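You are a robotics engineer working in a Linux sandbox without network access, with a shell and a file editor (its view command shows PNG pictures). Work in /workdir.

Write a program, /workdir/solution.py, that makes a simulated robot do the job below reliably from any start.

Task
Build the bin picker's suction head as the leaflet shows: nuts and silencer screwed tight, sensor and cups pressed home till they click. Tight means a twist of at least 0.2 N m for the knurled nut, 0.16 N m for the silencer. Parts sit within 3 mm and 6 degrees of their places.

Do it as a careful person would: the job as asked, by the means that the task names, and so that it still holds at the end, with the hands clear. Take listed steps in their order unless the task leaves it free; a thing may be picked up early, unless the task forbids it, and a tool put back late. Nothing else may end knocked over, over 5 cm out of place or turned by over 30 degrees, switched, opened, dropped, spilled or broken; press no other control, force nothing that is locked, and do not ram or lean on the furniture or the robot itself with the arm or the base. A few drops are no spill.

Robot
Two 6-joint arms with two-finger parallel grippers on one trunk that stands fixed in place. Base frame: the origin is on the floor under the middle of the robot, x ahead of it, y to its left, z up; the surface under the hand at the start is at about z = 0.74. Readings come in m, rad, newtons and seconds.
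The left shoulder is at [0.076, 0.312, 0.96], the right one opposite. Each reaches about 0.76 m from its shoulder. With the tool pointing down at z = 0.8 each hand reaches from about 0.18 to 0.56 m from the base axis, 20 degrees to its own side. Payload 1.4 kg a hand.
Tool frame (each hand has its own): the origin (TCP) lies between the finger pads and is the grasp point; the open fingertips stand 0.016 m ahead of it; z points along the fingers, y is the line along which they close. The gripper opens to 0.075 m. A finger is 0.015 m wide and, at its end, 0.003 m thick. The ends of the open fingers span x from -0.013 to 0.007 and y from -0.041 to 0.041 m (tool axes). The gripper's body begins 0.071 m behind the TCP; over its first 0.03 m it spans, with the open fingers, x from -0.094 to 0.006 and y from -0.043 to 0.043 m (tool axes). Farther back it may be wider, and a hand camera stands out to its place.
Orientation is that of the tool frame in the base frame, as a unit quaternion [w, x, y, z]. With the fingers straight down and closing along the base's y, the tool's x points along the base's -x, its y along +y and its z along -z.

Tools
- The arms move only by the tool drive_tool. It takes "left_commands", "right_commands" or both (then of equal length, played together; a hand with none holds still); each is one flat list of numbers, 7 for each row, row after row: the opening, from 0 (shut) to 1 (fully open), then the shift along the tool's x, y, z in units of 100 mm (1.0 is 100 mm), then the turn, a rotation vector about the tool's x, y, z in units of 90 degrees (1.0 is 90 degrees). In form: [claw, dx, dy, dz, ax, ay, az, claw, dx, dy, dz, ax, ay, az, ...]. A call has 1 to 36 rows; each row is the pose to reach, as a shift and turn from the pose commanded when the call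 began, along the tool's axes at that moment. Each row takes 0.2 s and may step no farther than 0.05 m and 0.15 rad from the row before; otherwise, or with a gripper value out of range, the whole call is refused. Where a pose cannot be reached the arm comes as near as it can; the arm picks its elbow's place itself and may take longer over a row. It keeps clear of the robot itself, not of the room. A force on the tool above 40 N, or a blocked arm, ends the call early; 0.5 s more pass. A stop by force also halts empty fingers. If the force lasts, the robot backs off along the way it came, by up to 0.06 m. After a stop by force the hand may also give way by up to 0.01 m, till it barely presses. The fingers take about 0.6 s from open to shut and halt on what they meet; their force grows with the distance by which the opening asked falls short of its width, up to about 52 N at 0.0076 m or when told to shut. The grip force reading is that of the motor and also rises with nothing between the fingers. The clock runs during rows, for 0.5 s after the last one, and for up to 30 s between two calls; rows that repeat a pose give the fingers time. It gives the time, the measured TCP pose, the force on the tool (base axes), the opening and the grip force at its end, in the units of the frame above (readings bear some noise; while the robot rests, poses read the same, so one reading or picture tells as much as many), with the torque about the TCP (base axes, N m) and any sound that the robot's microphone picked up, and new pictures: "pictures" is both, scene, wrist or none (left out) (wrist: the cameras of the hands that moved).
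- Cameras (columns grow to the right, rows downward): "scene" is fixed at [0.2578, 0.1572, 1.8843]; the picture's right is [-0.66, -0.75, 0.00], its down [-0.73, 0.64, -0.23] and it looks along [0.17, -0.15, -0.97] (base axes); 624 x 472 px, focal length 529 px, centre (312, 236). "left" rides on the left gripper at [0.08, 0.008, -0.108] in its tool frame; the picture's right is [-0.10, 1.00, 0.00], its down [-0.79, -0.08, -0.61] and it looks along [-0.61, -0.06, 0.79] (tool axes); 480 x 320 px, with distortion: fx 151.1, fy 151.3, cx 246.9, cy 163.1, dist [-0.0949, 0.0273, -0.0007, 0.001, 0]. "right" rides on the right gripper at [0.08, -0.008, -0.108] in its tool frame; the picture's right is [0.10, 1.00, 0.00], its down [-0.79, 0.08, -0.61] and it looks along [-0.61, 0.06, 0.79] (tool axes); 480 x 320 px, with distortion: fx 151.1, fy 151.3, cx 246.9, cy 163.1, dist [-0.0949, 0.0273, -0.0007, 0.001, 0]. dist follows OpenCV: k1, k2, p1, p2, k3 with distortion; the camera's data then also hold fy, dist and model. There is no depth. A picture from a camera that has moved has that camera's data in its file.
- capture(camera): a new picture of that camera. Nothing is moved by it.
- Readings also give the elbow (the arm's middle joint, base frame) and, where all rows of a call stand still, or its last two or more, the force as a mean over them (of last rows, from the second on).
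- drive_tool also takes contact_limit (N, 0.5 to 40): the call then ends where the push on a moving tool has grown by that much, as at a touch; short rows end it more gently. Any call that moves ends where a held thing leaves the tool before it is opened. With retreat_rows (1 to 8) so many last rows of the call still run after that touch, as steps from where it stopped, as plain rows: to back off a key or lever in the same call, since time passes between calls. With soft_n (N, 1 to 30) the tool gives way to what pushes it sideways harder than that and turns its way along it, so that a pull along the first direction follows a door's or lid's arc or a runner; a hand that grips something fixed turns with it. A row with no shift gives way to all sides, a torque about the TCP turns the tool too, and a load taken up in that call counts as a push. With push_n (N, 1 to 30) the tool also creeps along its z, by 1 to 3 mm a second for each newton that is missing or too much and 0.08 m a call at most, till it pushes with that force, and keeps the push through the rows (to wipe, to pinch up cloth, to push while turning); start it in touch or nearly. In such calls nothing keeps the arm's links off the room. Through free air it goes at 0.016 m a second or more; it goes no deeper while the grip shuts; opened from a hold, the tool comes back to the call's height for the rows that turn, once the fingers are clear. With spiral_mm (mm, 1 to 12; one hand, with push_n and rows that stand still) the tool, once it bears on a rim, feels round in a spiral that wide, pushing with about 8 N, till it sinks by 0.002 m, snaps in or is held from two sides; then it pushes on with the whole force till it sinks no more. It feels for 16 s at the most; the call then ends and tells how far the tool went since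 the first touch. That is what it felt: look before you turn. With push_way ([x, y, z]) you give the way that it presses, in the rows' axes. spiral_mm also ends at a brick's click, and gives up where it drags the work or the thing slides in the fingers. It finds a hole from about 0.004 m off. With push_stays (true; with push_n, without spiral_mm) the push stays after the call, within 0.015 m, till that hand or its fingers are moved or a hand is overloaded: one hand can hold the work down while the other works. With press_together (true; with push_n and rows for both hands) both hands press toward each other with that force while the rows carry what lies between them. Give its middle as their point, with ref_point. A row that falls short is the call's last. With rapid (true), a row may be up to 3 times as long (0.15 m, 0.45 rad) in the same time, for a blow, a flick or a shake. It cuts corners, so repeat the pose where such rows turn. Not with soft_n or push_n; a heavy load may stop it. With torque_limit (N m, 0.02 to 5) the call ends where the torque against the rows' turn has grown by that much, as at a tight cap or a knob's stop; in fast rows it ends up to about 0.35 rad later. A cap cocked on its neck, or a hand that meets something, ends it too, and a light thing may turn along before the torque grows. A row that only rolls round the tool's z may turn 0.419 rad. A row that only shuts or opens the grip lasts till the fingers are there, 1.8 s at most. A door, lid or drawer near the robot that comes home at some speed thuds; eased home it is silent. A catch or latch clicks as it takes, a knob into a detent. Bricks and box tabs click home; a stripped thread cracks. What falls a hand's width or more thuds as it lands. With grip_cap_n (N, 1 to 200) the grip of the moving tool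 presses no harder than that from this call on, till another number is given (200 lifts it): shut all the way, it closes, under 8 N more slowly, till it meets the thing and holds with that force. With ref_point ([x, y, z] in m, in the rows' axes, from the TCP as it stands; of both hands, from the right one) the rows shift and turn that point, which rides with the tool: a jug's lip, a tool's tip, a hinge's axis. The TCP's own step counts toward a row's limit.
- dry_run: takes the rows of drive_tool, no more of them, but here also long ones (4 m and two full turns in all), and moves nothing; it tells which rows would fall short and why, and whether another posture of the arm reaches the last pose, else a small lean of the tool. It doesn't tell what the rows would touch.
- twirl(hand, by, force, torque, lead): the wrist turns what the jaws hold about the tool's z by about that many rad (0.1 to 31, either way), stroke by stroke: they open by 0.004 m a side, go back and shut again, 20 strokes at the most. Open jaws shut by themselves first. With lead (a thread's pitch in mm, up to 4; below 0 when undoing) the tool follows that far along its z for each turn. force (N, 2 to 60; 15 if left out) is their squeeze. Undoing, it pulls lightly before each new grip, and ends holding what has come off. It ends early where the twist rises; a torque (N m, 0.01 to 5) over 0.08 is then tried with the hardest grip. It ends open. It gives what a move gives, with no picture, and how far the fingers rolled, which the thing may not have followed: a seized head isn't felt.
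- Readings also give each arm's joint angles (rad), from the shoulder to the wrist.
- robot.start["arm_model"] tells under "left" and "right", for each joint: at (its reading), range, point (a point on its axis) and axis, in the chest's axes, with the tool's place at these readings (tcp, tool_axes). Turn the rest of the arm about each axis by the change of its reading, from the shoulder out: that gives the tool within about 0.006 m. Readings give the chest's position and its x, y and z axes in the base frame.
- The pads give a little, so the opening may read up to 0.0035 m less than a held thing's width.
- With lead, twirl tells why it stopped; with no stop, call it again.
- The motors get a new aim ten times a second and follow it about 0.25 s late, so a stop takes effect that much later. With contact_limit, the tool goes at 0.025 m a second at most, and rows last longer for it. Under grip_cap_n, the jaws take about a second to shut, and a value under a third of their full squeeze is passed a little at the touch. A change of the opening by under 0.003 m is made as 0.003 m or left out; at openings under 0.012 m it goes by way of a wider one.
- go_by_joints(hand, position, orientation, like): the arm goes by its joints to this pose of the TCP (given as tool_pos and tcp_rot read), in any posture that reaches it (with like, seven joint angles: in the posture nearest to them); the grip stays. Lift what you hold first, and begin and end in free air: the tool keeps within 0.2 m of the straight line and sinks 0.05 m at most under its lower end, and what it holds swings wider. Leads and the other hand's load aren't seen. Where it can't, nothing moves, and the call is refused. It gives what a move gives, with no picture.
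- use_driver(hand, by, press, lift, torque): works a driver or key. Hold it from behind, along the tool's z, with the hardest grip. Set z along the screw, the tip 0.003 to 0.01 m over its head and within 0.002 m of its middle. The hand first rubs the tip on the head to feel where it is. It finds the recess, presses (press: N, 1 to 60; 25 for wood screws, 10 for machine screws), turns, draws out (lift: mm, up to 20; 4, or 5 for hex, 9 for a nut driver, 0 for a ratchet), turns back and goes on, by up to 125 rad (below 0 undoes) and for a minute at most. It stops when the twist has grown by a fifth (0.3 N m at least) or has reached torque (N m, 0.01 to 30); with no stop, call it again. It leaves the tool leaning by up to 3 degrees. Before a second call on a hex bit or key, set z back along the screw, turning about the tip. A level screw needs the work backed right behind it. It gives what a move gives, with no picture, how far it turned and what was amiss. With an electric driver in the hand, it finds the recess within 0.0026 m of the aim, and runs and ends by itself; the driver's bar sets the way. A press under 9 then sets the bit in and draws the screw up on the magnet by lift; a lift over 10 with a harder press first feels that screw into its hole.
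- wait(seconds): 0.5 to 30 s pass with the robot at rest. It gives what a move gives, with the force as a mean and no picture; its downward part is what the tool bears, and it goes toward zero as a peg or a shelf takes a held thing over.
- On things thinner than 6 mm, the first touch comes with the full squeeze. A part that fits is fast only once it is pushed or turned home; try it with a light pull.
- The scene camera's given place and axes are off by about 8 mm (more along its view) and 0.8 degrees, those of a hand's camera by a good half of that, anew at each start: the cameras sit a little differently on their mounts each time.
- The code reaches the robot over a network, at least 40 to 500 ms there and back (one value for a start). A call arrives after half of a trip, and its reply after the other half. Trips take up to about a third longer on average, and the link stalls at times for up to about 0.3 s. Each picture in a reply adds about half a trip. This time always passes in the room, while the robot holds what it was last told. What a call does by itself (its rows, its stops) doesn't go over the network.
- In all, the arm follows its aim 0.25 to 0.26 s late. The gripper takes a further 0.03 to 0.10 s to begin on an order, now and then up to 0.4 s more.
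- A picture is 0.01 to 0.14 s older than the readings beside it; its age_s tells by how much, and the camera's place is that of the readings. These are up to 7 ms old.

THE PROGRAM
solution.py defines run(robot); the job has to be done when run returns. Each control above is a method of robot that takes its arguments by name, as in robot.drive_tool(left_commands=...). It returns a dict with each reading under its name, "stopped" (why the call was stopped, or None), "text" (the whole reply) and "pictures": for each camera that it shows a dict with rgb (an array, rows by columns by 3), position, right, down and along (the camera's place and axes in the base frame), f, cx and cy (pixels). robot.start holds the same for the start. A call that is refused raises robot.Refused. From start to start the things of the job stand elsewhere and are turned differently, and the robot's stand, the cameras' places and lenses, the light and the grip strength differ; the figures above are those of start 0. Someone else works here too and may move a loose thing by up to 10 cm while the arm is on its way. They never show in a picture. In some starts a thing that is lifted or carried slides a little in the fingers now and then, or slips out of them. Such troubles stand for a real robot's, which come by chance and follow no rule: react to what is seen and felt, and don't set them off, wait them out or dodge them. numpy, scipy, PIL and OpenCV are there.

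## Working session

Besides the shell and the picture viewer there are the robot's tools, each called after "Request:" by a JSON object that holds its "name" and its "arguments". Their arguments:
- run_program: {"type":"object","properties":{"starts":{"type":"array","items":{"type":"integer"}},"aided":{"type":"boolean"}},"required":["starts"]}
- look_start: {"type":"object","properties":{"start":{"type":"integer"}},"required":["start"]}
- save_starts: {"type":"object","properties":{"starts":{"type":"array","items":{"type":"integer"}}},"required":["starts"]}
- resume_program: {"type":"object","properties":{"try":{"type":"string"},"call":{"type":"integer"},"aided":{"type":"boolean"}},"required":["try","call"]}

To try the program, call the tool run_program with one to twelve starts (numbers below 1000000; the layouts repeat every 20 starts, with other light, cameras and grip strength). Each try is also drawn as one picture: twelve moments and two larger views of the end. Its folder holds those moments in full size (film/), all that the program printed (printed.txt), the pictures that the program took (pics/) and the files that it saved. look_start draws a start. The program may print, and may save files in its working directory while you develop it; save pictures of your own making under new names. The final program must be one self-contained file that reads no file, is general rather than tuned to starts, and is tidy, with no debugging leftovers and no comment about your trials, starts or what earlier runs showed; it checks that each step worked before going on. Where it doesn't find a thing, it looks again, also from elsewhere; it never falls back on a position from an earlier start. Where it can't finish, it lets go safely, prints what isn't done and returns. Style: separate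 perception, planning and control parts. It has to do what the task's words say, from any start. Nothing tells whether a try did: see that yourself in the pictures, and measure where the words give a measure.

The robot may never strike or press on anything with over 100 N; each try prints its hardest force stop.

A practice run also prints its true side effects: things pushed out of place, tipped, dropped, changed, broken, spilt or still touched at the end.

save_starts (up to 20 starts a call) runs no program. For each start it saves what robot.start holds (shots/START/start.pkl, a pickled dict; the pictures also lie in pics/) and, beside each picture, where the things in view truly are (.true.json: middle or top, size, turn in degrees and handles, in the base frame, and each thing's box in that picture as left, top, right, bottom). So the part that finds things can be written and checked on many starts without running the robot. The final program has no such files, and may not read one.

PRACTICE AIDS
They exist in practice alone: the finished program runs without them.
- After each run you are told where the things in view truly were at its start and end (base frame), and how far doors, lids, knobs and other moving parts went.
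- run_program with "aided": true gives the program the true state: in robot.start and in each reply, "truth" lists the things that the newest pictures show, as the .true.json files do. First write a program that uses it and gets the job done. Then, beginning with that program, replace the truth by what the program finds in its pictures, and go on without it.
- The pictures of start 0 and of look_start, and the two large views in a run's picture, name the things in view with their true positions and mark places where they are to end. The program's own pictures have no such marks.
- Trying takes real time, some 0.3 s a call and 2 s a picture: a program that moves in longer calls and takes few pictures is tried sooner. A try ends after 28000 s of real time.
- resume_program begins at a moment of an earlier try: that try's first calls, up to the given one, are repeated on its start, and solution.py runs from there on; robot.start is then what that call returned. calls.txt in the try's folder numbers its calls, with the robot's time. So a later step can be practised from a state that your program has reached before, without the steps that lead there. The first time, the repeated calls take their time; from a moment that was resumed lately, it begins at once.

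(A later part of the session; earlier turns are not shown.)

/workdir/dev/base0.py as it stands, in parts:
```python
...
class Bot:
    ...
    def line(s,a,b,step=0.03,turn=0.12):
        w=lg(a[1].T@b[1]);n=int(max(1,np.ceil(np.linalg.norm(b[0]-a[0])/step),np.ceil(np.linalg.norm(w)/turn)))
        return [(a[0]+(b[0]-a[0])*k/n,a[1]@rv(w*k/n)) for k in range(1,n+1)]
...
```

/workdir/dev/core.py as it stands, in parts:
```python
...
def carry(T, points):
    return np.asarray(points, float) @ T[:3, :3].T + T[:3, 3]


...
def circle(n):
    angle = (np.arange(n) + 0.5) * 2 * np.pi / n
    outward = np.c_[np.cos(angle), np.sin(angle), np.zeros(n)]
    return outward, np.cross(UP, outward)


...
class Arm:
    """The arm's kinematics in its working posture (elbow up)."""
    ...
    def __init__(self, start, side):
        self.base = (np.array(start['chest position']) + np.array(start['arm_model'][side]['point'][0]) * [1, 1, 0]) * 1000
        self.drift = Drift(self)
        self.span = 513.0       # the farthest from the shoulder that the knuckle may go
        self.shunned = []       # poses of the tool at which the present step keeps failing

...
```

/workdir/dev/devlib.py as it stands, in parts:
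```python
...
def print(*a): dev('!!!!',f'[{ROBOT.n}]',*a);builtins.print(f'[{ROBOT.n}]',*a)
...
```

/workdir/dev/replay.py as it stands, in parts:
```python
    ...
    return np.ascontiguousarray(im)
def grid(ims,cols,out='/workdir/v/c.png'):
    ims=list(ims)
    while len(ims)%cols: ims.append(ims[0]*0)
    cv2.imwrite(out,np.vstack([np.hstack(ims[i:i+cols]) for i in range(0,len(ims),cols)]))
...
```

Request:
{"name": "run_program", "arguments": {"starts": [0], "aided": true}}

```text
start 0: the program crashed; ended at 54 s after 412 calls; force stops 0; side effects: none; picture: runs/050_start0/film.png
truly, at the start (base frame, m): filter cartridge middle [0.476, -0.18, 0.757], turned -90.0 degrees; filter cartridge middle [0.476, -0.264, 0.757], turned -90.0 degrees; filter cartridge middle [0.476, -0.306, 0.757], turned -90.0 degrees; filter cartridge middle [0.476, -0.39, 0.757], turned -90.0 degrees; ejector nozzle middle [0.476, -0.222, 0.764], turned -90.0 degrees; gasket middle [0.581, -0.305, 0.756], turned -90.0 degrees; cup plate middle [0.581, 0.405, 0.769], turned -90.0 degrees; knurled nut middle [0.474, 0.149, 0.748], turned -90.0 degrees; knurled nut middle [0.425, 0.202, 0.748], turned -63.0 degrees; silencer middle [0.431, -0.02, 0.758], turned -59.0 degrees; proximity sensor middle [0.476, -0.348, 0.766], turned -90.0 degrees; large suction cup middle [0.476, 0.478, 0.763], turned -90.0 degrees; small suction cup middle [0.476, 0.416, 0.763], turned -90.0 degrees; small suction cup middle [0.476, 0.292, 0.763], turned -90.0 degrees; large suction cup middle [0.476, 0.354, 0.763], turned -90.0 degrees
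truly, at the end (base frame, m): filter cartridge middle [0.476, -0.18, 0.757], turned -90.0 degrees; filter cartridge middle [0.476, -0.264, 0.757], turned -90.0 degrees; filter cartridge middle [0.476, -0.306, 0.757], turned -90.0 degrees; filter cartridge middle [0.476, -0.39, 0.757], turned -90.0 degrees; ejector nozzle middle [0.476, -0.222, 0.764], turned -90.0 degrees; gasket middle [0.581, -0.305, 0.756], turned -90.0 degrees; cup plate middle [0.581, 0.405, 0.769], turned -90.0 degrees; knurled nut middle [0.474, 0.149, 0.748], turned -90.0 degrees; knurled nut middle [0.425, 0.202, 0.748], turned -63.0 degrees; silencer middle [0.431, -0.02, 0.758], turned -59.0 degrees; proximity sensor middle [0.476, -0.348, 0.766], turned -90.0 degrees; large suction cup middle [0.476, 0.478, 0.763], turned -90.0 degrees; small suction cup middle [0.476, 0.416, 0.763], turned -90.0 degrees; small suction cup middle [0.476, 0.292, 0.763], turned -90.0 degrees; large suction cup middle [0.476, 0.354, 0.763], turned -90.0 degrees
Traceback (most recent call last):
  File "solution.py", line 2015, in run
    finally: mark('end');save()
             ~~~~^^^^^^^
  File "solution.py", line 1994, in mark
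    dev(f'######## {name} call {ROBOT.n} t={ROBOT.last["time_s"]:.0f} cpu={time.process_time():.0f} real={time.time()-ROBOT.t0:.0f}');SNAPS[ROBOT.n]=pickle.dumps(ROBOT.job)
                                            ~~~~~~~~~~^^^^^^^^^^
KeyError: 'time_s'
```

```bash
cd /workdir/dev; head -c 1500 ../runs/050_start0/dev.txt; cat > u14.py <<'E'
from replay import *
import re,collections
out,am,ch=pickle.load(open('/workdir/runs/050_start0/reach.pkl','rb'))
print(len(out));C=collections.Counter(re.sub(r'[\d.]+','N',t)[:110] for _,_,t in out);print(C.most_common(5))
E
python3 u14.py
```

```text
[1] l move w=75.0 F=[1.2 -0.1 1.2] Mz=-0.01 off=[-2.1 0.6 -2.1] [-0.2 0.6 -0.1]
[2] r move w=75.0 F=[-0.6 0.4 0.0] Mz=-0.03 off=[0.2 -0.5 -1.8] [-0.1 0.1 0.1]
left hand would fall short: row 28, 29, 30 (row 28: the arm would meet the robot's body; short by 0.009 m and 0.0 rad; no clear posture reaches the last pose from here)
every row is in reach
left hand would fall short: row 20, 21, 22, 23, 24, 25, 26, 27 (row 20: the arm would meet the robot's body; short by 0.01 m and 0.0 rad; no clear posture reaches the last pose from here)
left hand would fall short: row 7, 8, 17, 18 (row 7: joint 4 at its end (1 is at the shoulder); short by 0.03 m and 0.122 rad; no clear posture reaches the last pose from here)
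left hand would fall short: row 17, 18, 19, 20, 21, 22, 23, 24, 25, 26, 27 (row 17: the arm would meet the robot's body; short by 0.008 m and 0.0 rad; no clear posture reaches the last pose from here)
left hand would fall short: row 6, 24, 25, 26, 27, 28, 29, 30, 31 (row 6: joint 4 at its end (1 is at the shoulder); short by 0.011 m and 0.052 rad; no clear posture reaches the last pose from here)
410
[('every row is in reach', 101), ("left hand would fall short: row N, N, N (row N: the arm would meet the robot's body; short by N m and N rad; n", 56), ("left hand would fall short: row N, N, N, N (row N: the arm would meet the robot's body; short by N m and N rad", 30), ("left hand would fall short: row N, N (row N: the arm would meet the robot's body; short by N m and N rad; no c", 29), ("left hand would fall short: row N (row N: the arm would meet the robot's body; short by N m and N rad; no clea", 28)]
```

```bash
cd /workdir/dev; cat > u14.py <<'E'
from replay import *
import re,collections
out,am,ch=pickle.load(open('/workdir/runs/050_start0/reach.pkl','rb'))
arm=Arm({'arm_model':am,'chest position':ch},'left')
P=[];OK=[]
for n,Ts,t in out:
    bad=set(map(int,re.findall(r'\d+',t.split('short:')[1].split('(')[0]))) if 'short:' in t else set()
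    f=[(n+i+1) in bad for i in range(len(Ts))]
    if f[0] or f[1]: continue
    k=f.index(True) if True in f else len(f)
    OK+=Ts[:k]
    if k<len(f): P.append(Ts[k])
pickle.dump((P,OK),open('/tmp/reach.pkl','wb'));print(len(P),len(OK))
im=np.full((900,1500,3),255,np.uint8)
CAM=(80,8,-108)
for j,(lo,hi) in enumerate(((800,870),(870,930),(930,1100))):
  for g in range(0,400,50): cv2.line(im,(j*500+g,0),(j*500+g,900),(220,220,220));cv2.putText(im,str(g),(j*500+g,12),0,0.4,(0,0,0))
  for g in range(-300,600,100): cv2.putText(im,str(g),(j*500+400,600-g),0,0.4,(0,0,0))
  for S,col,r in((OK,(0,200,0),1),(P,(0,0,255),3)):
    for T in S:
        c=carry(T,CAM)
        if lo<=c[2]<hi: cv2.circle(im,(int(j*500+c[0]),int(600-c[1])),r,col,-1)
cv2.imwrite('/workdir/v/c.png',im)
E
python3 u14.py
```

```text
236 7470
```

View /workdir/v/c.png

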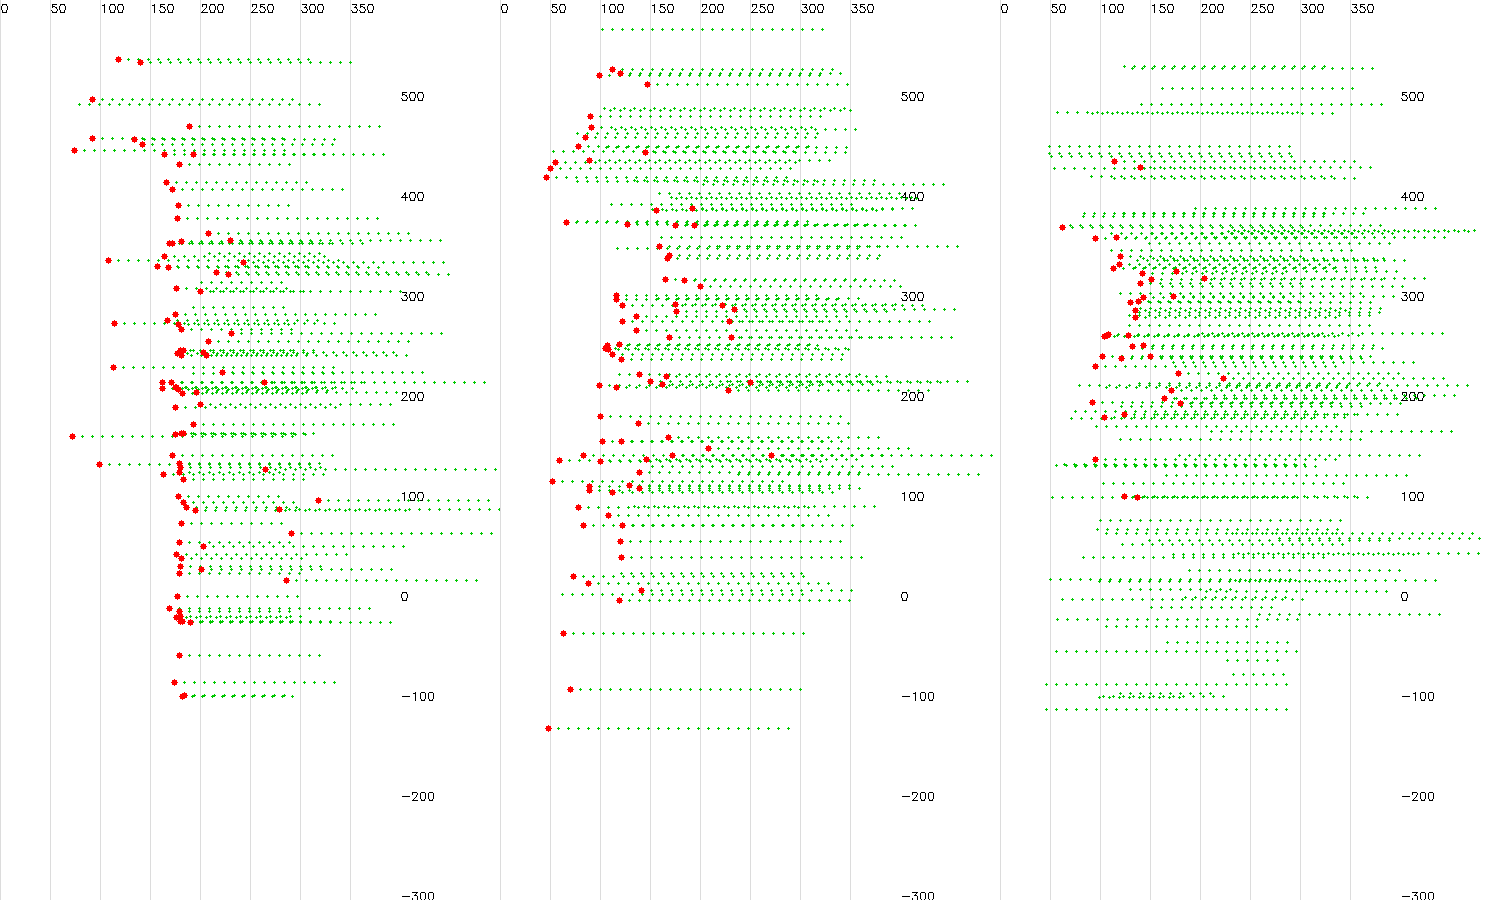

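```bash
cd /workdir; cp -r src src_v6; wc -l src/*; cat src/d_bench.py
```

```text
  106 src/a_geometry.py
  258 src/b_models.py
  267 src/c_tracking.py
  270 src/d_bench.py
  303 src/e_planning.py
  128 src/f_control.py
  586 src/g_job.py
 1918 total
# ======================================================================================
# Perception: what is known of the bench
# ======================================================================================

# How many of each kind there are and how high over the table they are kept, in the order in which they are sought.
KIT = {'manifold': (1, 0), 'gasket': (1, 14), 'plate': (1, 14), 'large cup': (2, 6), 'small cup': (2, 6),
       'rack': (1, 0), 'tray': (1, 0), 'sensor': (1, 4), 'nozzle': (1, 4), 'filter': (4, 4),
       'silencer': (1, 0), 'nut': (2, 0)}
RACKED = ('sensor', 'nozzle', 'filter')
CUPS = ('large cup', 'small cup')
PERFORATED = ('gasket', 'plate')
REVERSIBLE = ('filter',)    # the kinds whose ends are alike


class Bench:
    def __init__(self):
        self.things, self.last_view = [], None
        self.dropped = {}       # the kinds of which one may have fallen over, and about where
        self.misses = []        # the things that were not to be had when the hand came for them

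    def all(self, kind):
        return [thing for thing in self.things if thing.kind == kind]

    def one(self, kind):
        return self.all(kind)[0]

    def others(self, thing):
        return [other for other in self.things if other is not thing]

    def around(self, hand, radius=280):
        """The things near the hand, but for its load; those that are fitted go with the manifold."""
        return [thing for thing in self.others(hand.load)
                if span_to(self.one('manifold') if thing.fitted else thing, hand.true[:3, 3]) < radius]

    def missing(self):
        return [kind for kind, (count, _) in KIT.items() if len(self.all(kind)) < count]

    def mapped(self):
        return all(self.all(kind) for kind in FIXTURES)

    def fixture_near(self, place):
        return min((thing for thing in self.things if thing.kind in FIXTURES), key=lambda thing: span_to(thing, place))

    # ---- finding ---------------------------------------------------------------------

    def survey(self, views):
        """Maps the bench afresh from views whose poses are only roughly known. Returns those that could be placed."""
        self.things = []
        if not self.find_manifold(views):
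            return []
        for slack, kinds in ((0.08, ()), (0.2, PERFORATED), (0.3, KIT)):
            qualities = [align(view, self.things, {}, (0.1, 0.2, 0))[0] for view in views]
            placed = [view for view, quality in zip(views, qualities) if quality > max(max(qualities) - slack, 0.4)]
            self.refine(placed)
            self.seek(placed, kinds)
        self.refine(placed)
        self.seek(placed)
        return placed

    def find_manifold(self, views):
        guesses = [(score, view, T) for view in views for score, T in Chart(view).guesses('manifold', TABLE, 1) if score > 0.4]
        if not guesses:
            return False
        best = yaw_of(max(guesses, key=lambda guess: guess[0])[2])
        place = np.median([T[:3, 3] for _, _, T in guesses], axis=0)
        yaw = best + np.median([wrap(2 * (yaw_of(T) - best)) / 2 for _, _, T in guesses])
        ways = [Thing('manifold', pose(place, rot(UP * (yaw + turn)))) for turn in (0, np.pi)]
        qualities = [np.mean([align(view, [thing], {}, (0.1, 0.2))[0] for _, view, _ in guesses]) for thing in ways]
        if max(qualities) > 0.4:
            self.things.append(ways[int(np.argmax(qualities))])
        return bool(self.things)

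    def refine(self, views):
        """Fits all cameras and things to all the views at once."""
        if views:
            fit(views, self.things, {thing: (20, 20, 0, 0, 0, 0.1 * thing.long) for thing in self.things}, (3, 2, 1.5, 1.5))

    def seek(self, views, kinds=KIT):
        """Adds the missing things that the views show."""
        kinds = [kind for kind in self.missing() if kind in kinds]
        bulky = [thing for thing in self.things if thing.kind in ('manifold', *PERFORATED)]
        charts = [Chart(view, bulky) for view in views if kinds]
        for kind in kinds:
            for guesses in self.guesses(kind, charts):
                for thing in self.confirm(kind, guesses, views):
                    if kind in self.missing() and self.has_room(thing):
                        self.things.append(thing)
                        if kind in PERFORATED:
                            self.lies_farther_along(thing, views)
                if kind not in self.missing():
                    break
            if views and kind in self.missing() and kind in self.dropped and kind in FALLEN:
                self.seek_fallen(kind, views[-1])
        for cup in (thing for thing in self.things if thing.kind in CUPS and not (thing.fitted or thing.fallen)):
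            if any(span_to(tray, cup.place) > 30 for tray in self.all('tray')):
                cup.T = shifted(cup.T, UP * (TABLE - cup.place[2]))

    def guesses(self, kind, charts):
        """Lists of scores and poses: first for where such a thing is kept, then for the bare table."""
        count, floor = KIT[kind]
        racks = self.all('rack') if kind in RACKED else []
        yield [(0.65, rack.T @ pose((0, y, floor))) for rack in racks for y in RACK_SLOTS]
        for floor in [0] if kind in RACKED else [floor, 0] if kind in PERFORATED else [floor]:
            found = [(score - sum(np.clip((span_to(rack, T[:3, 3]) - 110) / 1000, 0, 0.25) for rack in racks), T)
                     for chart in charts for score, T in chart.guesses(kind, TABLE + floor, 2 + 3 * count)]
            yield sorted(found, key=lambda guess: -guess[0])

    def is_phantom(self, thing):
        """Whether the hand has twice come in vain for such a thing at that place."""
        return sum(other.kind == thing.kind and norm(thing.middle - other.middle) < 10 for other in self.misses) > 1

    def has_room(self, thing):
        half = HALF_LENGTHS.get(thing.kind, 0)
        inside = [(0, y, z) for y in np.arange(-half, half + 1, 8) for z in (10 if thing.kind in RACKED else 2, thing.height - 1)]
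        return gaps(carry(thing.T, inside), near(self.things, thing.place, half + 40)).min() > 0.5

    def confirm(self, kind, guesses, views):
        """The things whose colours and edges the views show at or near the guessed poses, the clearest first."""
        found, tried = [], []
        for score, T in guesses:
            thing, slotted = Thing(kind, T), kind in RACKED and T[2, 3] > TABLE + 2
            doubt, reaches = (((15, 15, 0, 0, 0, 0.05), (8, 5, 3, 2, 1.5)) if thing.long else
                              ((1, 1, 0, 0, 0, 0), (2, 1.5)) if slotted else ((6, 6, 0, 0, 0, 0), (4, 2.5, 1.5)))
            if self.has_room(thing) and all(norm(thing.place - place) > 5 + 10 * thing.long for place in tried):
                tried.append(thing.place)
                support = fit(views, [thing], {thing: doubt}, reaches, near(self.things, thing.place, 200), steady=True)
                tried.append(thing.place)
                shown = share(support[thing], 150 if thing.long else 35)
                if shown > (0.42 if slotted else 0.5) and (thing.long or shown + score > 1.05) and not self.is_phantom(thing):
                    found.append((shown + score * (0.2 if thing.long else 1), thing))
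        return [thing for _, thing in sorted(found, key=lambda pair: -pair[0])]

    def lies_farther_along(self, thing, views):
        """Whether the views show a part with a row of holes better one hole farther along, to where it is then moved."""
        found, others = [], near(self.others(thing), thing.place, 200)
        for shift in (0, POCKETS[1] - POCKETS[0], POCKETS[0] - POCKETS[1]):
            other = Thing(thing.kind, thing.T @ pose((0, shift, 0)))
            support = fit(views, [other], {other: (4, 4, 0, 0, 0, 0.02)}, (3, 2, 1.5), others, steady=True)
            found.append((share(support[other], 150) - 0.05 * bool(shift), shift, other.T))
        _, shift, T = max(found, key=lambda option: option[0])
        thing.T = T if shift else thing.T
        return bool(shift)

    # ---- things that have fallen over ------------------------------------------------

    def suspect_fall(self, place):
        """Widens the search: what is still missing may have fallen over near the place."""
        self.misses = []
        for kind in self.missing() if place is not None else ():
            self.dropped.setdefault(kind, place)

    def clearance(self, thing):
        """How high a round thing is over the table and the flat fixtures."""
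        points = carry(thing.T, np.outer(np.linspace(0, thing.height, 9), UP))
        floor = np.zeros(len(points))
        for fixture in (other for other in self.things if other.kind in FIXTURES):
            local = carry(inverse(fixture.T), points)[:, :2]
            for block in (shape for shape in fixture.shapes if isinstance(shape, Block) and shape.top < 15):
                floor = np.maximum(floor, block.top * ((local > block.low[:2]) & (local < block.high[:2])).all(1))
        return (points[:, 2] - TABLE - floor).min() - thing.radius * np.sin(tilt_of(thing.T))

    def bring_down(self, thing, way=-UP):
        """Moves the thing along the way till it rests on what is under it."""
        for _ in range(2):
            thing.T = shifted(thing.T, way * self.clearance(thing) / -way[2])
        return thing

    def ways_to_lie(self, kind, point, level, eye, first_yaw=0.0):
        """Such a thing in each attitude in which it can rest, with that level of its axis on the line of sight to the point."""
        def lying(yaw, tilt):
            axes = rot(UP * yaw) @ rot([0, tilt * DEG, 0])
            return self.bring_down(Thing(kind, pose(point - level * axes[:, 2], axes), tilt > 0), point - eye)

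        found = [lying(0, 0)] + [lying(0, 180)] * (kind not in REVERSIBLE)
        for yaw in first_yaw + np.arange(0, 360, 30) * DEG:
            options = [lying(yaw, tilt) for tilt in (64, 77, 90, 103, 116)]
            found += [thing for thing in options if thing.middle[2] < min(other.middle[2] for other in options) + 1]
        return found

    def let_settle(self, thing):
        """Gives a thing that has been let go the nearest attitude in which it can rest."""
        options = self.ways_to_lie(thing.kind, thing.middle, thing.height / 2, thing.middle + UP, np.arctan2(*thing.axis[1::-1]))
        thing.become(max(options, key=lambda other: other.axis @ thing.axis))

    def can_lie(self, thing, others):
        """Whether the other things leave it room, and it is not one that turned out to be a phantom."""
        core = min(thing.radius, thing.height / 2)
        points = carry(thing.T, np.outer(np.linspace(core, thing.height - core, 3), UP))
        return gaps(points, near(others, thing.middle, 70)).min() > 0.65 * core and not self.is_phantom(thing)

    def fit_attitude(self, options, view, others):
        """How well the view shows the one of the things that suits it best, and that thing."""
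        found = []
        for thing in options:
            doubt = (6, 6, 0.8, *np.array([0.04, 0.04, 0.3]) * thing.fallen)
            for reaches in ((6, 4), (2.5, 1.5)):
                support = fit([view], [thing], {thing: doubt}, reaches, others, (0, 0, thing.height / 2), steady=True)
                self.bring_down(thing, thing.middle - view.eye)
            found.append((share(support[thing], 35) * self.can_lie(thing, others), thing))
        return max(found, key=lambda pair: pair[0])

    def seek_fallen(self, kind, view):
        """Adds the best match that the view holds for such a thing, the more readily the nearer to where it was dropped."""
        colour, _, _, height = FALLEN_PATCHES[kind]
        chart, found = Chart(view, [thing for thing in self.things if PATCHES[thing.kind][0] == colour]), []
        for score, T in chart.guesses(kind, TABLE, 8, fallen=True):
            point = T[:3, 3] + UP * height
            merit = score - min(norm((point - self.dropped[kind])[:2]) / 700, 0.3)
            if merit > 0.15:
                level = 41 if kind == 'sensor' else Thing(kind, T).height / 2
                shown, thing = self.fit_attitude(self.ways_to_lie(kind, point, level, view.eye), view, near(self.things, point, 200))
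                if shown > 0.5 and shown + merit > 0.95:
                    found.append((2 * shown + merit, thing))
        self.things += [thing for _, thing in sorted(found, key=lambda pair: -pair[0])[:1]]

    def rests_otherwise(self, hand, thing, shown):
        """Whether the hand's newest picture shows a dropped thing better in another attitude, which it is then given."""
        view = self.last_view
        if thing.fitted or thing.kind not in self.dropped or thing.kind not in FALLEN or view.picture is not hand.picture:
            return False
        options = self.ways_to_lie(thing.kind, thing.middle, thing.height / 2, view.eye)
        better, other = self.fit_attitude(options, view, near(self.others(thing), thing.place, 200))
        agree = abs(other.axis @ thing.axis) if thing.kind in REVERSIBLE else other.axis @ thing.axis
        if agree > 0.96 or better < max(shown + 0.05, 0.4):
            return False
        thing.become(other)
        return True

    # ---- tracking --------------------------------------------------------------------

    def look(self, hand, loose=None):
        """Finds from its newest picture where the hand is, measured from the nearest fixture.

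        The things in loose (with their doubts) are located afresh. Returns how well each thing showed,
        or nothing if the picture is not recognised.
        """
        loose = loose or {}
        anchor = self.fixture_near(next((thing.place for thing in loose), hand.true[:3, 3]))
        things = [thing for thing in self.things if thing is anchor or thing in loose or thing in self.around(hand)]
        doubts = {thing: (2, 2, 0, 0, 0, 0.01 * thing.long) for thing in things
                  if thing is not anchor and not (thing.fitted and anchor.kind == 'manifold')} | loose
        view = hand.view((4, 4, 4, 0.02, 0.02, 0.02))
        quality, support, found = align(view, things, doubts, (0, 0.05, 0.12))
        if quality < 0.56:
            return {}
        hand.seen_at(view)
        self.last_view = view
        for thing in loose:
            if share(support[thing]) > 0.4:
                thing.T = found[thing]
        return {thing: share(counts) for thing, counts in support.items()}

    def hides(self, hand, thing):
        """Whether other things keep the hand's camera from seeing this one."""
        return len(Edges(hand.view((0,) * 6), [thing], self.others(thing)).points) < 10

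    def inspect_load(self, hand, doubt, slide=0.0, reaches=(3, 2, 1.5)):
        """Finds from its newest picture how the load lies in the fingers. Returns how well it showed, and that.

        The doubt is along the hand's heading, along its jaws and upward, about a pose that has slid down by so much.
        """
        frame = inverse(pose(hand.true[:3, 3], rot(UP * yaw_of(hand.true))))
        load, *others = (Thing(thing.kind, frame @ thing.T, thing.fallen) for thing in [hand.load, *self.around(hand)])
        load.T = shifted(load.T, -UP * slide)
        view = View(hand.picture, frame @ hand.true @ hand.mount, gain=hand.gain,
                    riders=[(gripper_solids(hand.width), inverse(hand.mount))])
        support = fit([view], [load], {load: doubt}, reaches, others, carry(inverse(hand.grip), PINCH))
        return share(support[load]), inverse(frame @ hand.true) @ load.T
```

```bash
cd /workdir; cat src/a_geometry.py src/b_models.py
```

```text
"""Builds the bin picker's suction head with two arms, guided by their wrist cameras.

Lengths are in millimetres, angles in radians unless named otherwise, poses are 4 x 4 matrices
in the robot's base frame.
"""
import cv2
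import numpy as np
from scipy.spatial import ConvexHull
from scipy.spatial.transform import Rotation

DEG = np.pi / 180
UP = np.array([0.0, 0.0, 1.0])
TABLE = 740.0


class Trouble(Exception):
    """A step did not work."""


class Stopped(Trouble):
    """An arm did not get to the end of its move."""


class Lost(Trouble):
    """A thing is no longer at the place where it was believed to be."""

    def __init__(self, message, place):
        super().__init__(message)
        self.place = place


# ======================================================================================
# Geometry
# ======================================================================================

def rot(vector):
    return cv2.Rodrigues(np.asarray(vector, float))[0]


def rotvec(matrix):
    return Rotation.from_matrix(matrix).as_rotvec()


def pose(place=(0, 0, 0), axes=np.eye(3)):
    T = np.eye(4)
    T[:3, :3], T[:3, 3] = axes, place
    return T


def inverse(T):
    return pose(-T[:3, :3].T @ T[:3, 3], T[:3, :3].T)


def carry(T, points):
    return np.asarray(points, float) @ T[:3, :3].T + T[:3, 3]


def shifted(T, shift):
    return pose(T[:3, 3] + shift, T[:3, :3])


def twisted(T, twist, pivot=None):
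    """T turned by twist[3:] about the pivot (its own origin by default), then shifted by twist[:3]."""
    pivot = T[:3, 3] if pivot is None else pivot
    R = rot(twist[3:])
    return pose(pivot + R @ (T[:3, 3] - pivot) + twist[:3], R @ T[:3, :3])


def turned(T, angle, pivot):
    """T turned about the vertical through the pivot."""
    return twisted(T, np.r_[0, 0, 0, 0, 0, angle], pivot)


def difference(A, B):
    """The twist that takes B to A."""
    return np.r_[A[:3, 3] - B[:3, 3], rotvec(A[:3, :3] @ B[:3, :3].T)]


def norm(vector):
    return float(np.linalg.norm(vector))


def wrap(angle):
    return (angle + np.pi) % (2 * np.pi) - np.pi


def yaw_of(T):
    return np.arctan2(-T[0, 1], T[1, 1])


def tilt_of(T):
    return np.arccos(np.clip(T[2, 2], -1, 1))


def tool_axes(heading, lean):
    """Fingers down, leaning forward along the heading, with the jaws closing level."""
    return rot(UP * heading) @ rot([0, -lean, 0]) @ np.diag([-1.0, 1.0, -1.0])


def between(A, B, step, turn):
    """Poses along the straight way from A (left out) to B."""
    twist = difference(B, A)
    n = int(max(1, np.ceil(norm(twist[:3]) / step), np.ceil(norm(twist[3:]) / turn)))
    return [twisted(A, twist * k / n) for k in range(1, n + 1)]


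# ======================================================================================
# Shapes of the things. A shape has bounding planes (if it is solid) and yields edges as seen
# from an eye: points, their tangents, outward directions, a tint and whether each one shows.
# A tint is the mix of red, green and blue that is higher inside the edge than outside it.
# ======================================================================================

TINTS = dict(blue=(-1, 0, 1), red=(1, -1.4, 0), white=(0, 0, 1), green=(-1, 0.5, -0.2), yellow=(0, 1, -1),
             amber=(0.25, 0.4, -1), dark=(-1, 0, 0), brass=(0.4, -0.2, -1), hole=(-0.3, -0.5, -0.7),
             bright=(0.3, 0.4, 0.4), grey=(-1, 0, 1), rim=(1, -0.4, 0), pale=(0, 1, 0), steel=(-1.5, 0, 2.5))


def circle(n):
    angle = (np.arange(n) + 0.5) * 2 * np.pi / n
    outward = np.c_[np.cos(angle), np.sin(angle), np.zeros(n)]
    return outward, np.cross(UP, outward)


def segment(a, b, outward, tint, n, shows=True):
    way = b - a
    return (a + np.outer((np.arange(n) + 0.5) / n, way), np.tile(way / norm(way), (n, 1)),
            np.tile(outward, (n, 1)), tint, np.full(n, shows))


class Block:
    def __init__(self, low, high, tint=None, crease=None, foot=True):
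        self.low, self.high = np.array(low, float), np.array(high, float)
        self.tint, self.crease, self.foot = tint, crease, foot
        self.planes = np.r_[np.c_[np.eye(3), -self.high], np.c_[-np.eye(3), self.low]]
        self.top = self.high[2]

    def edges(self, eye):
        found, axes = [], np.eye(3)
        for a in range(3 if self.tint else 0):
            b, c = (a + 1) % 3, (a + 2) % 3
            length = self.high[a] - self.low[a]
            for sb, sc in ((-1, -1), (-1, 1), (1, -1), (1, 1)):
                start = self.low.copy()
                start[b] = self.high[b] if sb > 0 else self.low[b]
                start[c] = self.high[c] if sc > 0 else self.low[c]
                faces = int((eye[b] - start[b]) * sb > 0) + int((eye[c] - start[c]) * sc > 0)
                upper = a != 2 and start[2] == self.top
                outward, n = sb * axes[b] + sc * axes[c], int(np.clip(length / 6, 2, 44))
                if faces == 1 and (upper or self.foot):
                    found.append(segment(start, start + length * axes[a], outward, self.tint, n))
                elif faces == 2 and upper and self.crease:
                    found.append(segment(start, start + length * axes[a], outward * [1, 1, -1], self.crease, n))
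        return found


class Round:
    """An upright cylinder or cone."""

    def __init__(self, y, z0, z1, r0, r1=None, tint=None, foot=False, cap=True, n=20):
        self.centre = np.array([0.0, y, 0.0])
        self.z0, self.top, self.r0, self.r1 = z0, z1, r0, r0 if r1 is None else r1
        self.tint, self.foot, self.cap = tint, foot, cap
        self.slope = (self.r0 - self.r1) / (z1 - z0)
        self.outward, self.tangent = circle(n)
        around = circle(16)[0][:, :2]
        sides = np.c_[around, np.full(16, self.slope), -around[:, 1] * y - 0.99 * r0 - self.slope * z0]
        self.planes = np.r_[sides / np.hypot(1, self.slope), [[0, 0, 1, -z1], [0, 0, -1, z0]]]

    def edges(self, eye):
        if not self.tint:
            return []
        eye, found = eye - self.centre, []
        for z, r, up, wanted in ((self.top, self.r1, 1, self.cap), (self.z0, self.r0, -1, self.foot)):
            if wanted:
                rim = self.outward * r + UP * z
                facing = ((eye - rim) * (self.outward + self.slope * UP)).sum(1) > 0
                found.append((rim + self.centre, self.tangent, self.outward + up * UP, self.tint,
                              facing != ((eye[2] - z) * up > 0)))
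        graze = (self.r0 - self.slope * (eye[2] - self.z0)) / max(np.hypot(eye[0], eye[1]), 1e-6)
        for side in (-1, 1) if abs(graze) < 1 else ():
            angle = np.arctan2(eye[1], eye[0]) + side * np.arccos(graze)
            out = np.array([np.cos(angle), np.sin(angle), 0])
            found.append(segment(self.centre + out * self.r0 + UP * self.z0, self.centre + out * self.r1 + UP * self.top,
                                 out, self.tint, int(np.clip((self.top - self.z0) / 2.5, 2, 8))))
        return found


class Ring:
    """A level circle on a face that looks up or down (tint inside, or outside if inward), or round a wall
    (tint away from wall's sign)."""
    planes = None

    def __init__(self, y, z, r, tint, inward=False, wall=0, face=1, n=20):
        self.outward, self.tangent = circle(n)
        self.points = self.outward * r + [0, y, z]
        self.tint, self.inward, self.wall, self.face = tint, inward, wall, face

    def edges(self, eye):
        sight = eye - self.points
        if self.wall:
            facing = (sight * self.outward).sum(1) > 0.25 * np.linalg.norm(sight[:, :2], axis=1)
            return [(self.points, self.tangent, np.tile(UP * self.wall, (len(sight), 1)), self.tint, facing)]
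        return [(self.points, self.tangent, -self.outward if self.inward else self.outward, self.tint,
                 sight[:, 2] * self.face > 0)]


class Line:
    planes = None

    def __init__(self, a, b, outward, tint, n):
        self.edge = segment(np.array(a, float), np.array(b, float), outward, tint, n)

    def edges(self, eye):
        return [self.edge]


class Hull:
    def __init__(self, points):
        self.planes = np.unique(np.round(ConvexHull(np.array(points, float)).equations, 6), axis=0)

    def edges(self, eye):
        return []


# Every model has its origin at the middle of its foot and its long side along y.
DECK = 64.0
POCKETS = (-60, -20, 20, 60)
STUDS = (-104, 104)
STUD_TOP = DECK + 30
PORT, PORT_TOP = 160, DECK + 7.6
SOCKET = -160
RACK_SLOTS = (-105, -63, -21, 21, 63, 105)

MODELS = {
    'manifold': [Block((-26.6, -181.7, 34.4), (26.6, 181.7, DECK), 'blue'),
                 *[Ring(y, DECK, 9.3, 'hole') for y in POCKETS], Ring(SOCKET, DECK, 9.1, 'hole'),
                 *[Round(y, DECK, STUD_TOP, 4) for y in STUDS],
                 Round(PORT, DECK, PORT_TOP, 10.7, tint='brass'), Ring(PORT, PORT_TOP, 6.7, 'dark'),
                 Block((-55, -81, 0), (55, 81, 5)), Round(0, 5, 34.4, 30), Block((-8, 181, 40), (8, 206, 57))],
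    'rack': [Block((-25.7, -127.6, 0), (25.7, 127.6, 4), 'dark'),
             Block((-15.1, -120, 4), (15.1, 120, 11.9), 'dark', 'bright', foot=False)],
    'tray': [Block((-25.9, -115.1, 0), (25.9, 115.1, 5.1), 'dark')],
    'gasket': [Block((-28, -120, 0), (28, 120, 4), 'red'), *[Ring(y, 4, 10.3, 'rim', True, n=28) for y in POCKETS],
               *[Ring(y, 4, 4.5, 'rim', True, n=16) for y in STUDS]],
    'plate': [Block((-27.9, -120.2, 0), (27.9, 120.2, 16.2), 'white'), *[Ring(y, 16.2, 4.4, 'hole', n=12) for y in STUDS],
              *[Round(y, 19.2, 30, 4, tint='brass', n=8) for y in POCKETS],
              *[Round(y, 16.2, 19.2, 6, tint='brass', foot=True, n=12) for y in POCKETS]],
    'filter': [Round(0, 0, 3.6, 8.6, tint='hole', foot=True, cap=False), Ring(0, 3.6, 8.6, 'bright', wall=-1),
               Round(0, 3.6, 22.3, 8.8, tint='pale', cap=False), Ring(0, 22.3, 8.6, 'bright', wall=1),
               Round(0, 22.3, 26, 8.8, 7.8, tint='hole')],
    'nozzle': [Round(0, 0, 40, 6.4, tint='brass', n=12), Ring(0, 40.5, 2.8, 'dark', n=10)],
    'sensor': [Round(0, 0, 37, 8.8), Round(0, 37, 44.3, 8.7, tint='yellow'), Ring(0, 37, 8.7, 'yellow', wall=-1),
               Ring(0, 44.4, 5.3, 'yellow', True, n=12)],
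    'nut': [Round(0, 0, 4, 9), Round(0, 4, 15.3, 13.8, tint='grey', n=14), Ring(0, 15, 13.3, 'bright', wall=-1),
            Ring(0, 16.4, 8.9, 'brass'), Ring(0, 16.1, 4.2, 'dark', n=10)],
    'silencer': [Round(0, 0, 33, 15.7, tint='hole', foot=True), Round(0, 33, 35.5, 15.7, 14.3, tint='hole'),
                 Ring(0, 36, 10.9, 'rim')],
    'large cup': [Round(0, 0, 11, 8.8, tint='green', foot=True, cap=False), Round(0, 13, 33, 16),
                  Round(0, 33, 34, 18, tint='green', n=28)],
    'small cup': [Round(0, 0, 11, 8.8, tint='amber', foot=True, cap=False), Round(0, 13, 33, 12),
                  Round(0, 33, 34, 13.6, tint='amber', n=28)],
}


def fallen_cup(radius, tint):
    return [Round(0, 0, 11, 8.8, tint=tint, foot=True, cap=False), Ring(0, -0.1, 4, 'hole', face=-1, n=10),
            Round(0, 11, 15, 9, radius - 0.5, tint=tint, n=28), Round(0, 15, 33, radius - 2),
            Round(0, 33, 34, radius, tint=tint, n=28)]


# The round things with the edges that show when they lie on their sides or upside down.
FALLEN = {
    'filter': [Round(0, 0, 3.6, 8.6, tint='hole', foot=True, cap=False), Ring(0, 3.6, 8.6, 'bright', wall=-1),
               Round(0, 3.6, 22.3, 8.8, tint='grey', cap=False), Ring(0, 22.3, 8.6, 'bright', wall=1),
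               Round(0, 22.3, 26, 8.6, tint='hole')],
    'nozzle': [Round(0, 0, 40, 6.4, tint='brass', foot=True, n=12), Ring(0, 40.5, 2.8, 'dark', n=10),
               Ring(0, -0.5, 2.8, 'dark', face=-1, n=10), *[Ring(0, 8.6 + 0.9 * way, 6.5, 'dark', wall=way) for way in (-1, 1)]],
    'sensor': [Round(0, 0, 37, 8.6, tint='steel', foot=True, cap=False), Round(0, 37, 44.3, 8.9, tint='yellow'),
               Ring(0, 37, 8.7, 'yellow', wall=-1), Ring(0, 44.4, 5.3, 'yellow', True, n=12)],
    'nut': [Round(0, 4, 15.3, 13.7, tint='grey', foot=True), Ring(0, 16.2, 8.9, 'brass', n=16), Ring(0, 16.1, 4.2, 'dark', n=8),
            Round(0, 0, 4, 9, tint='brass', foot=True, cap=False, n=16), Ring(0, 4, 9, 'brass', wall=1, n=16),
            Ring(0, -0.1, 4.2, 'dark', face=-1, n=8)],
    'silencer': MODELS['silencer'],
    'large cup': fallen_cup(18, 'green'),
    'small cup': fallen_cup(13.6, 'amber'),
}
HALF_LENGTHS = {'manifold': 200, 'rack': 128, 'tray': 115, 'gasket': 120, 'plate': 120}
FIXTURES = ('manifold', 'rack', 'tray')


class Thing:
    def __init__(self, kind, T, fallen=False, shapes=None):
        self.kind, self.T, self.fallen = kind, T, fallen
        self.shapes = shapes or (FALLEN if fallen else MODELS)[kind]
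        self.rest = T                   # where it was last taken from
        self.fitted = False             # it sits on the manifold

    def become(self, other):
        self.T, self.fallen, self.shapes = other.T, other.fallen, other.shapes

    @property
    def axis(self):
        return self.T[:3, 2]

    @property
    def middle(self):
        return carry(self.T, (0, 0, self.height / 2))

    @property
    def radius(self):
        return max(shape.r0 for shape in self.shapes if isinstance(shape, Round))

    @property
    def place(self):
        return self.T[:3, 3]

    @property
    def long(self):
        return self.kind in HALF_LENGTHS

    @property
    def height(self):
        return max(shape.top for shape in self.shapes if shape.planes is not None)


# The gripper in its tool frame. A finger's sections: z, back edge's x, thickness.
FINGER = ((16, -5, 3), (-4, -19, 5.6), (-16, -27, 8.4), (-30, -37, 15), (-46, -55, 21), (-66, -92, 23))
FINGER_FRONT = 7.0


def gripper_solids(width, margin=1.5):
    solids = [Block((-96, -47, -200), (8, 47, -60))]
    for side in (-1, 1):
        for sections in (FINGER[:3], FINGER[2:5], FINGER[4:]):
            solids.append(Hull([(x, side * (width / 2 + y), z + margin * (z > 0)) for z, back, thick in sections
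                                for x in (back - margin, FINGER_FRONT + margin) for y in (-margin / 2, thick + margin)]))
    return solids


def finger_outline(width):
    """The fingers' edges as their own camera sees them."""
    lines = []
    for side in (-1, 1):
        outer = [(FINGER_FRONT, side * (width / 2 + y), z)
                 for y, z in ((2.52, 14), (3.95, 6), (5.61, -4), (8.37, -16), (14.73, -30))]
        inner = [(x, side * width / 2, z) for x, z in ((-4.58, 14.5), (-14.29, 4), (-24.66, -12), (-35.82, -30))]
        lines += [Line(a, b, (0, side, 0), 'dark', 5) for a, b in zip(outer, outer[1:])]
        lines += [Line(a, b, (0, -side, 0), 'dark', 5) for a, b in zip(inner, inner[1:])]
        lines.append(Line((6, side * (width / 2 + 0.5), 16), (6, side * (width / 2 + 2), 16), UP, 'dark', 2))
    return lines


def gripper_points(width):
    """Points all over the fingers, the gripper's body and the camera, for clearance checks."""
    z, back, thick = np.array(FINGER[::-1], float).T
    points = []
    for level in (16, 13, 10, 6, 2, -3, -9, -16, -24, -33, -44, -55, -66):
        for x in np.linspace(np.interp(level, z, back), FINGER_FRONT, 4 if level > 0 else 7):
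            points += [(x, side * (width / 2 + y), level) for side in (-1, 1) for y in (0, np.interp(level, z, thick))]
    points += [(x, y, level) for x in np.linspace(-94, 8, 8) for y in np.linspace(-45, 45, 7) for level in (-66, -100)]
    points += [(x, y, level) for x in (30, 50, 65, 80, 96) for y in (-24, -8, 8, 24) for level in (-96 - 10 * (x < 60), -125)]
    return np.array(points, float)
```

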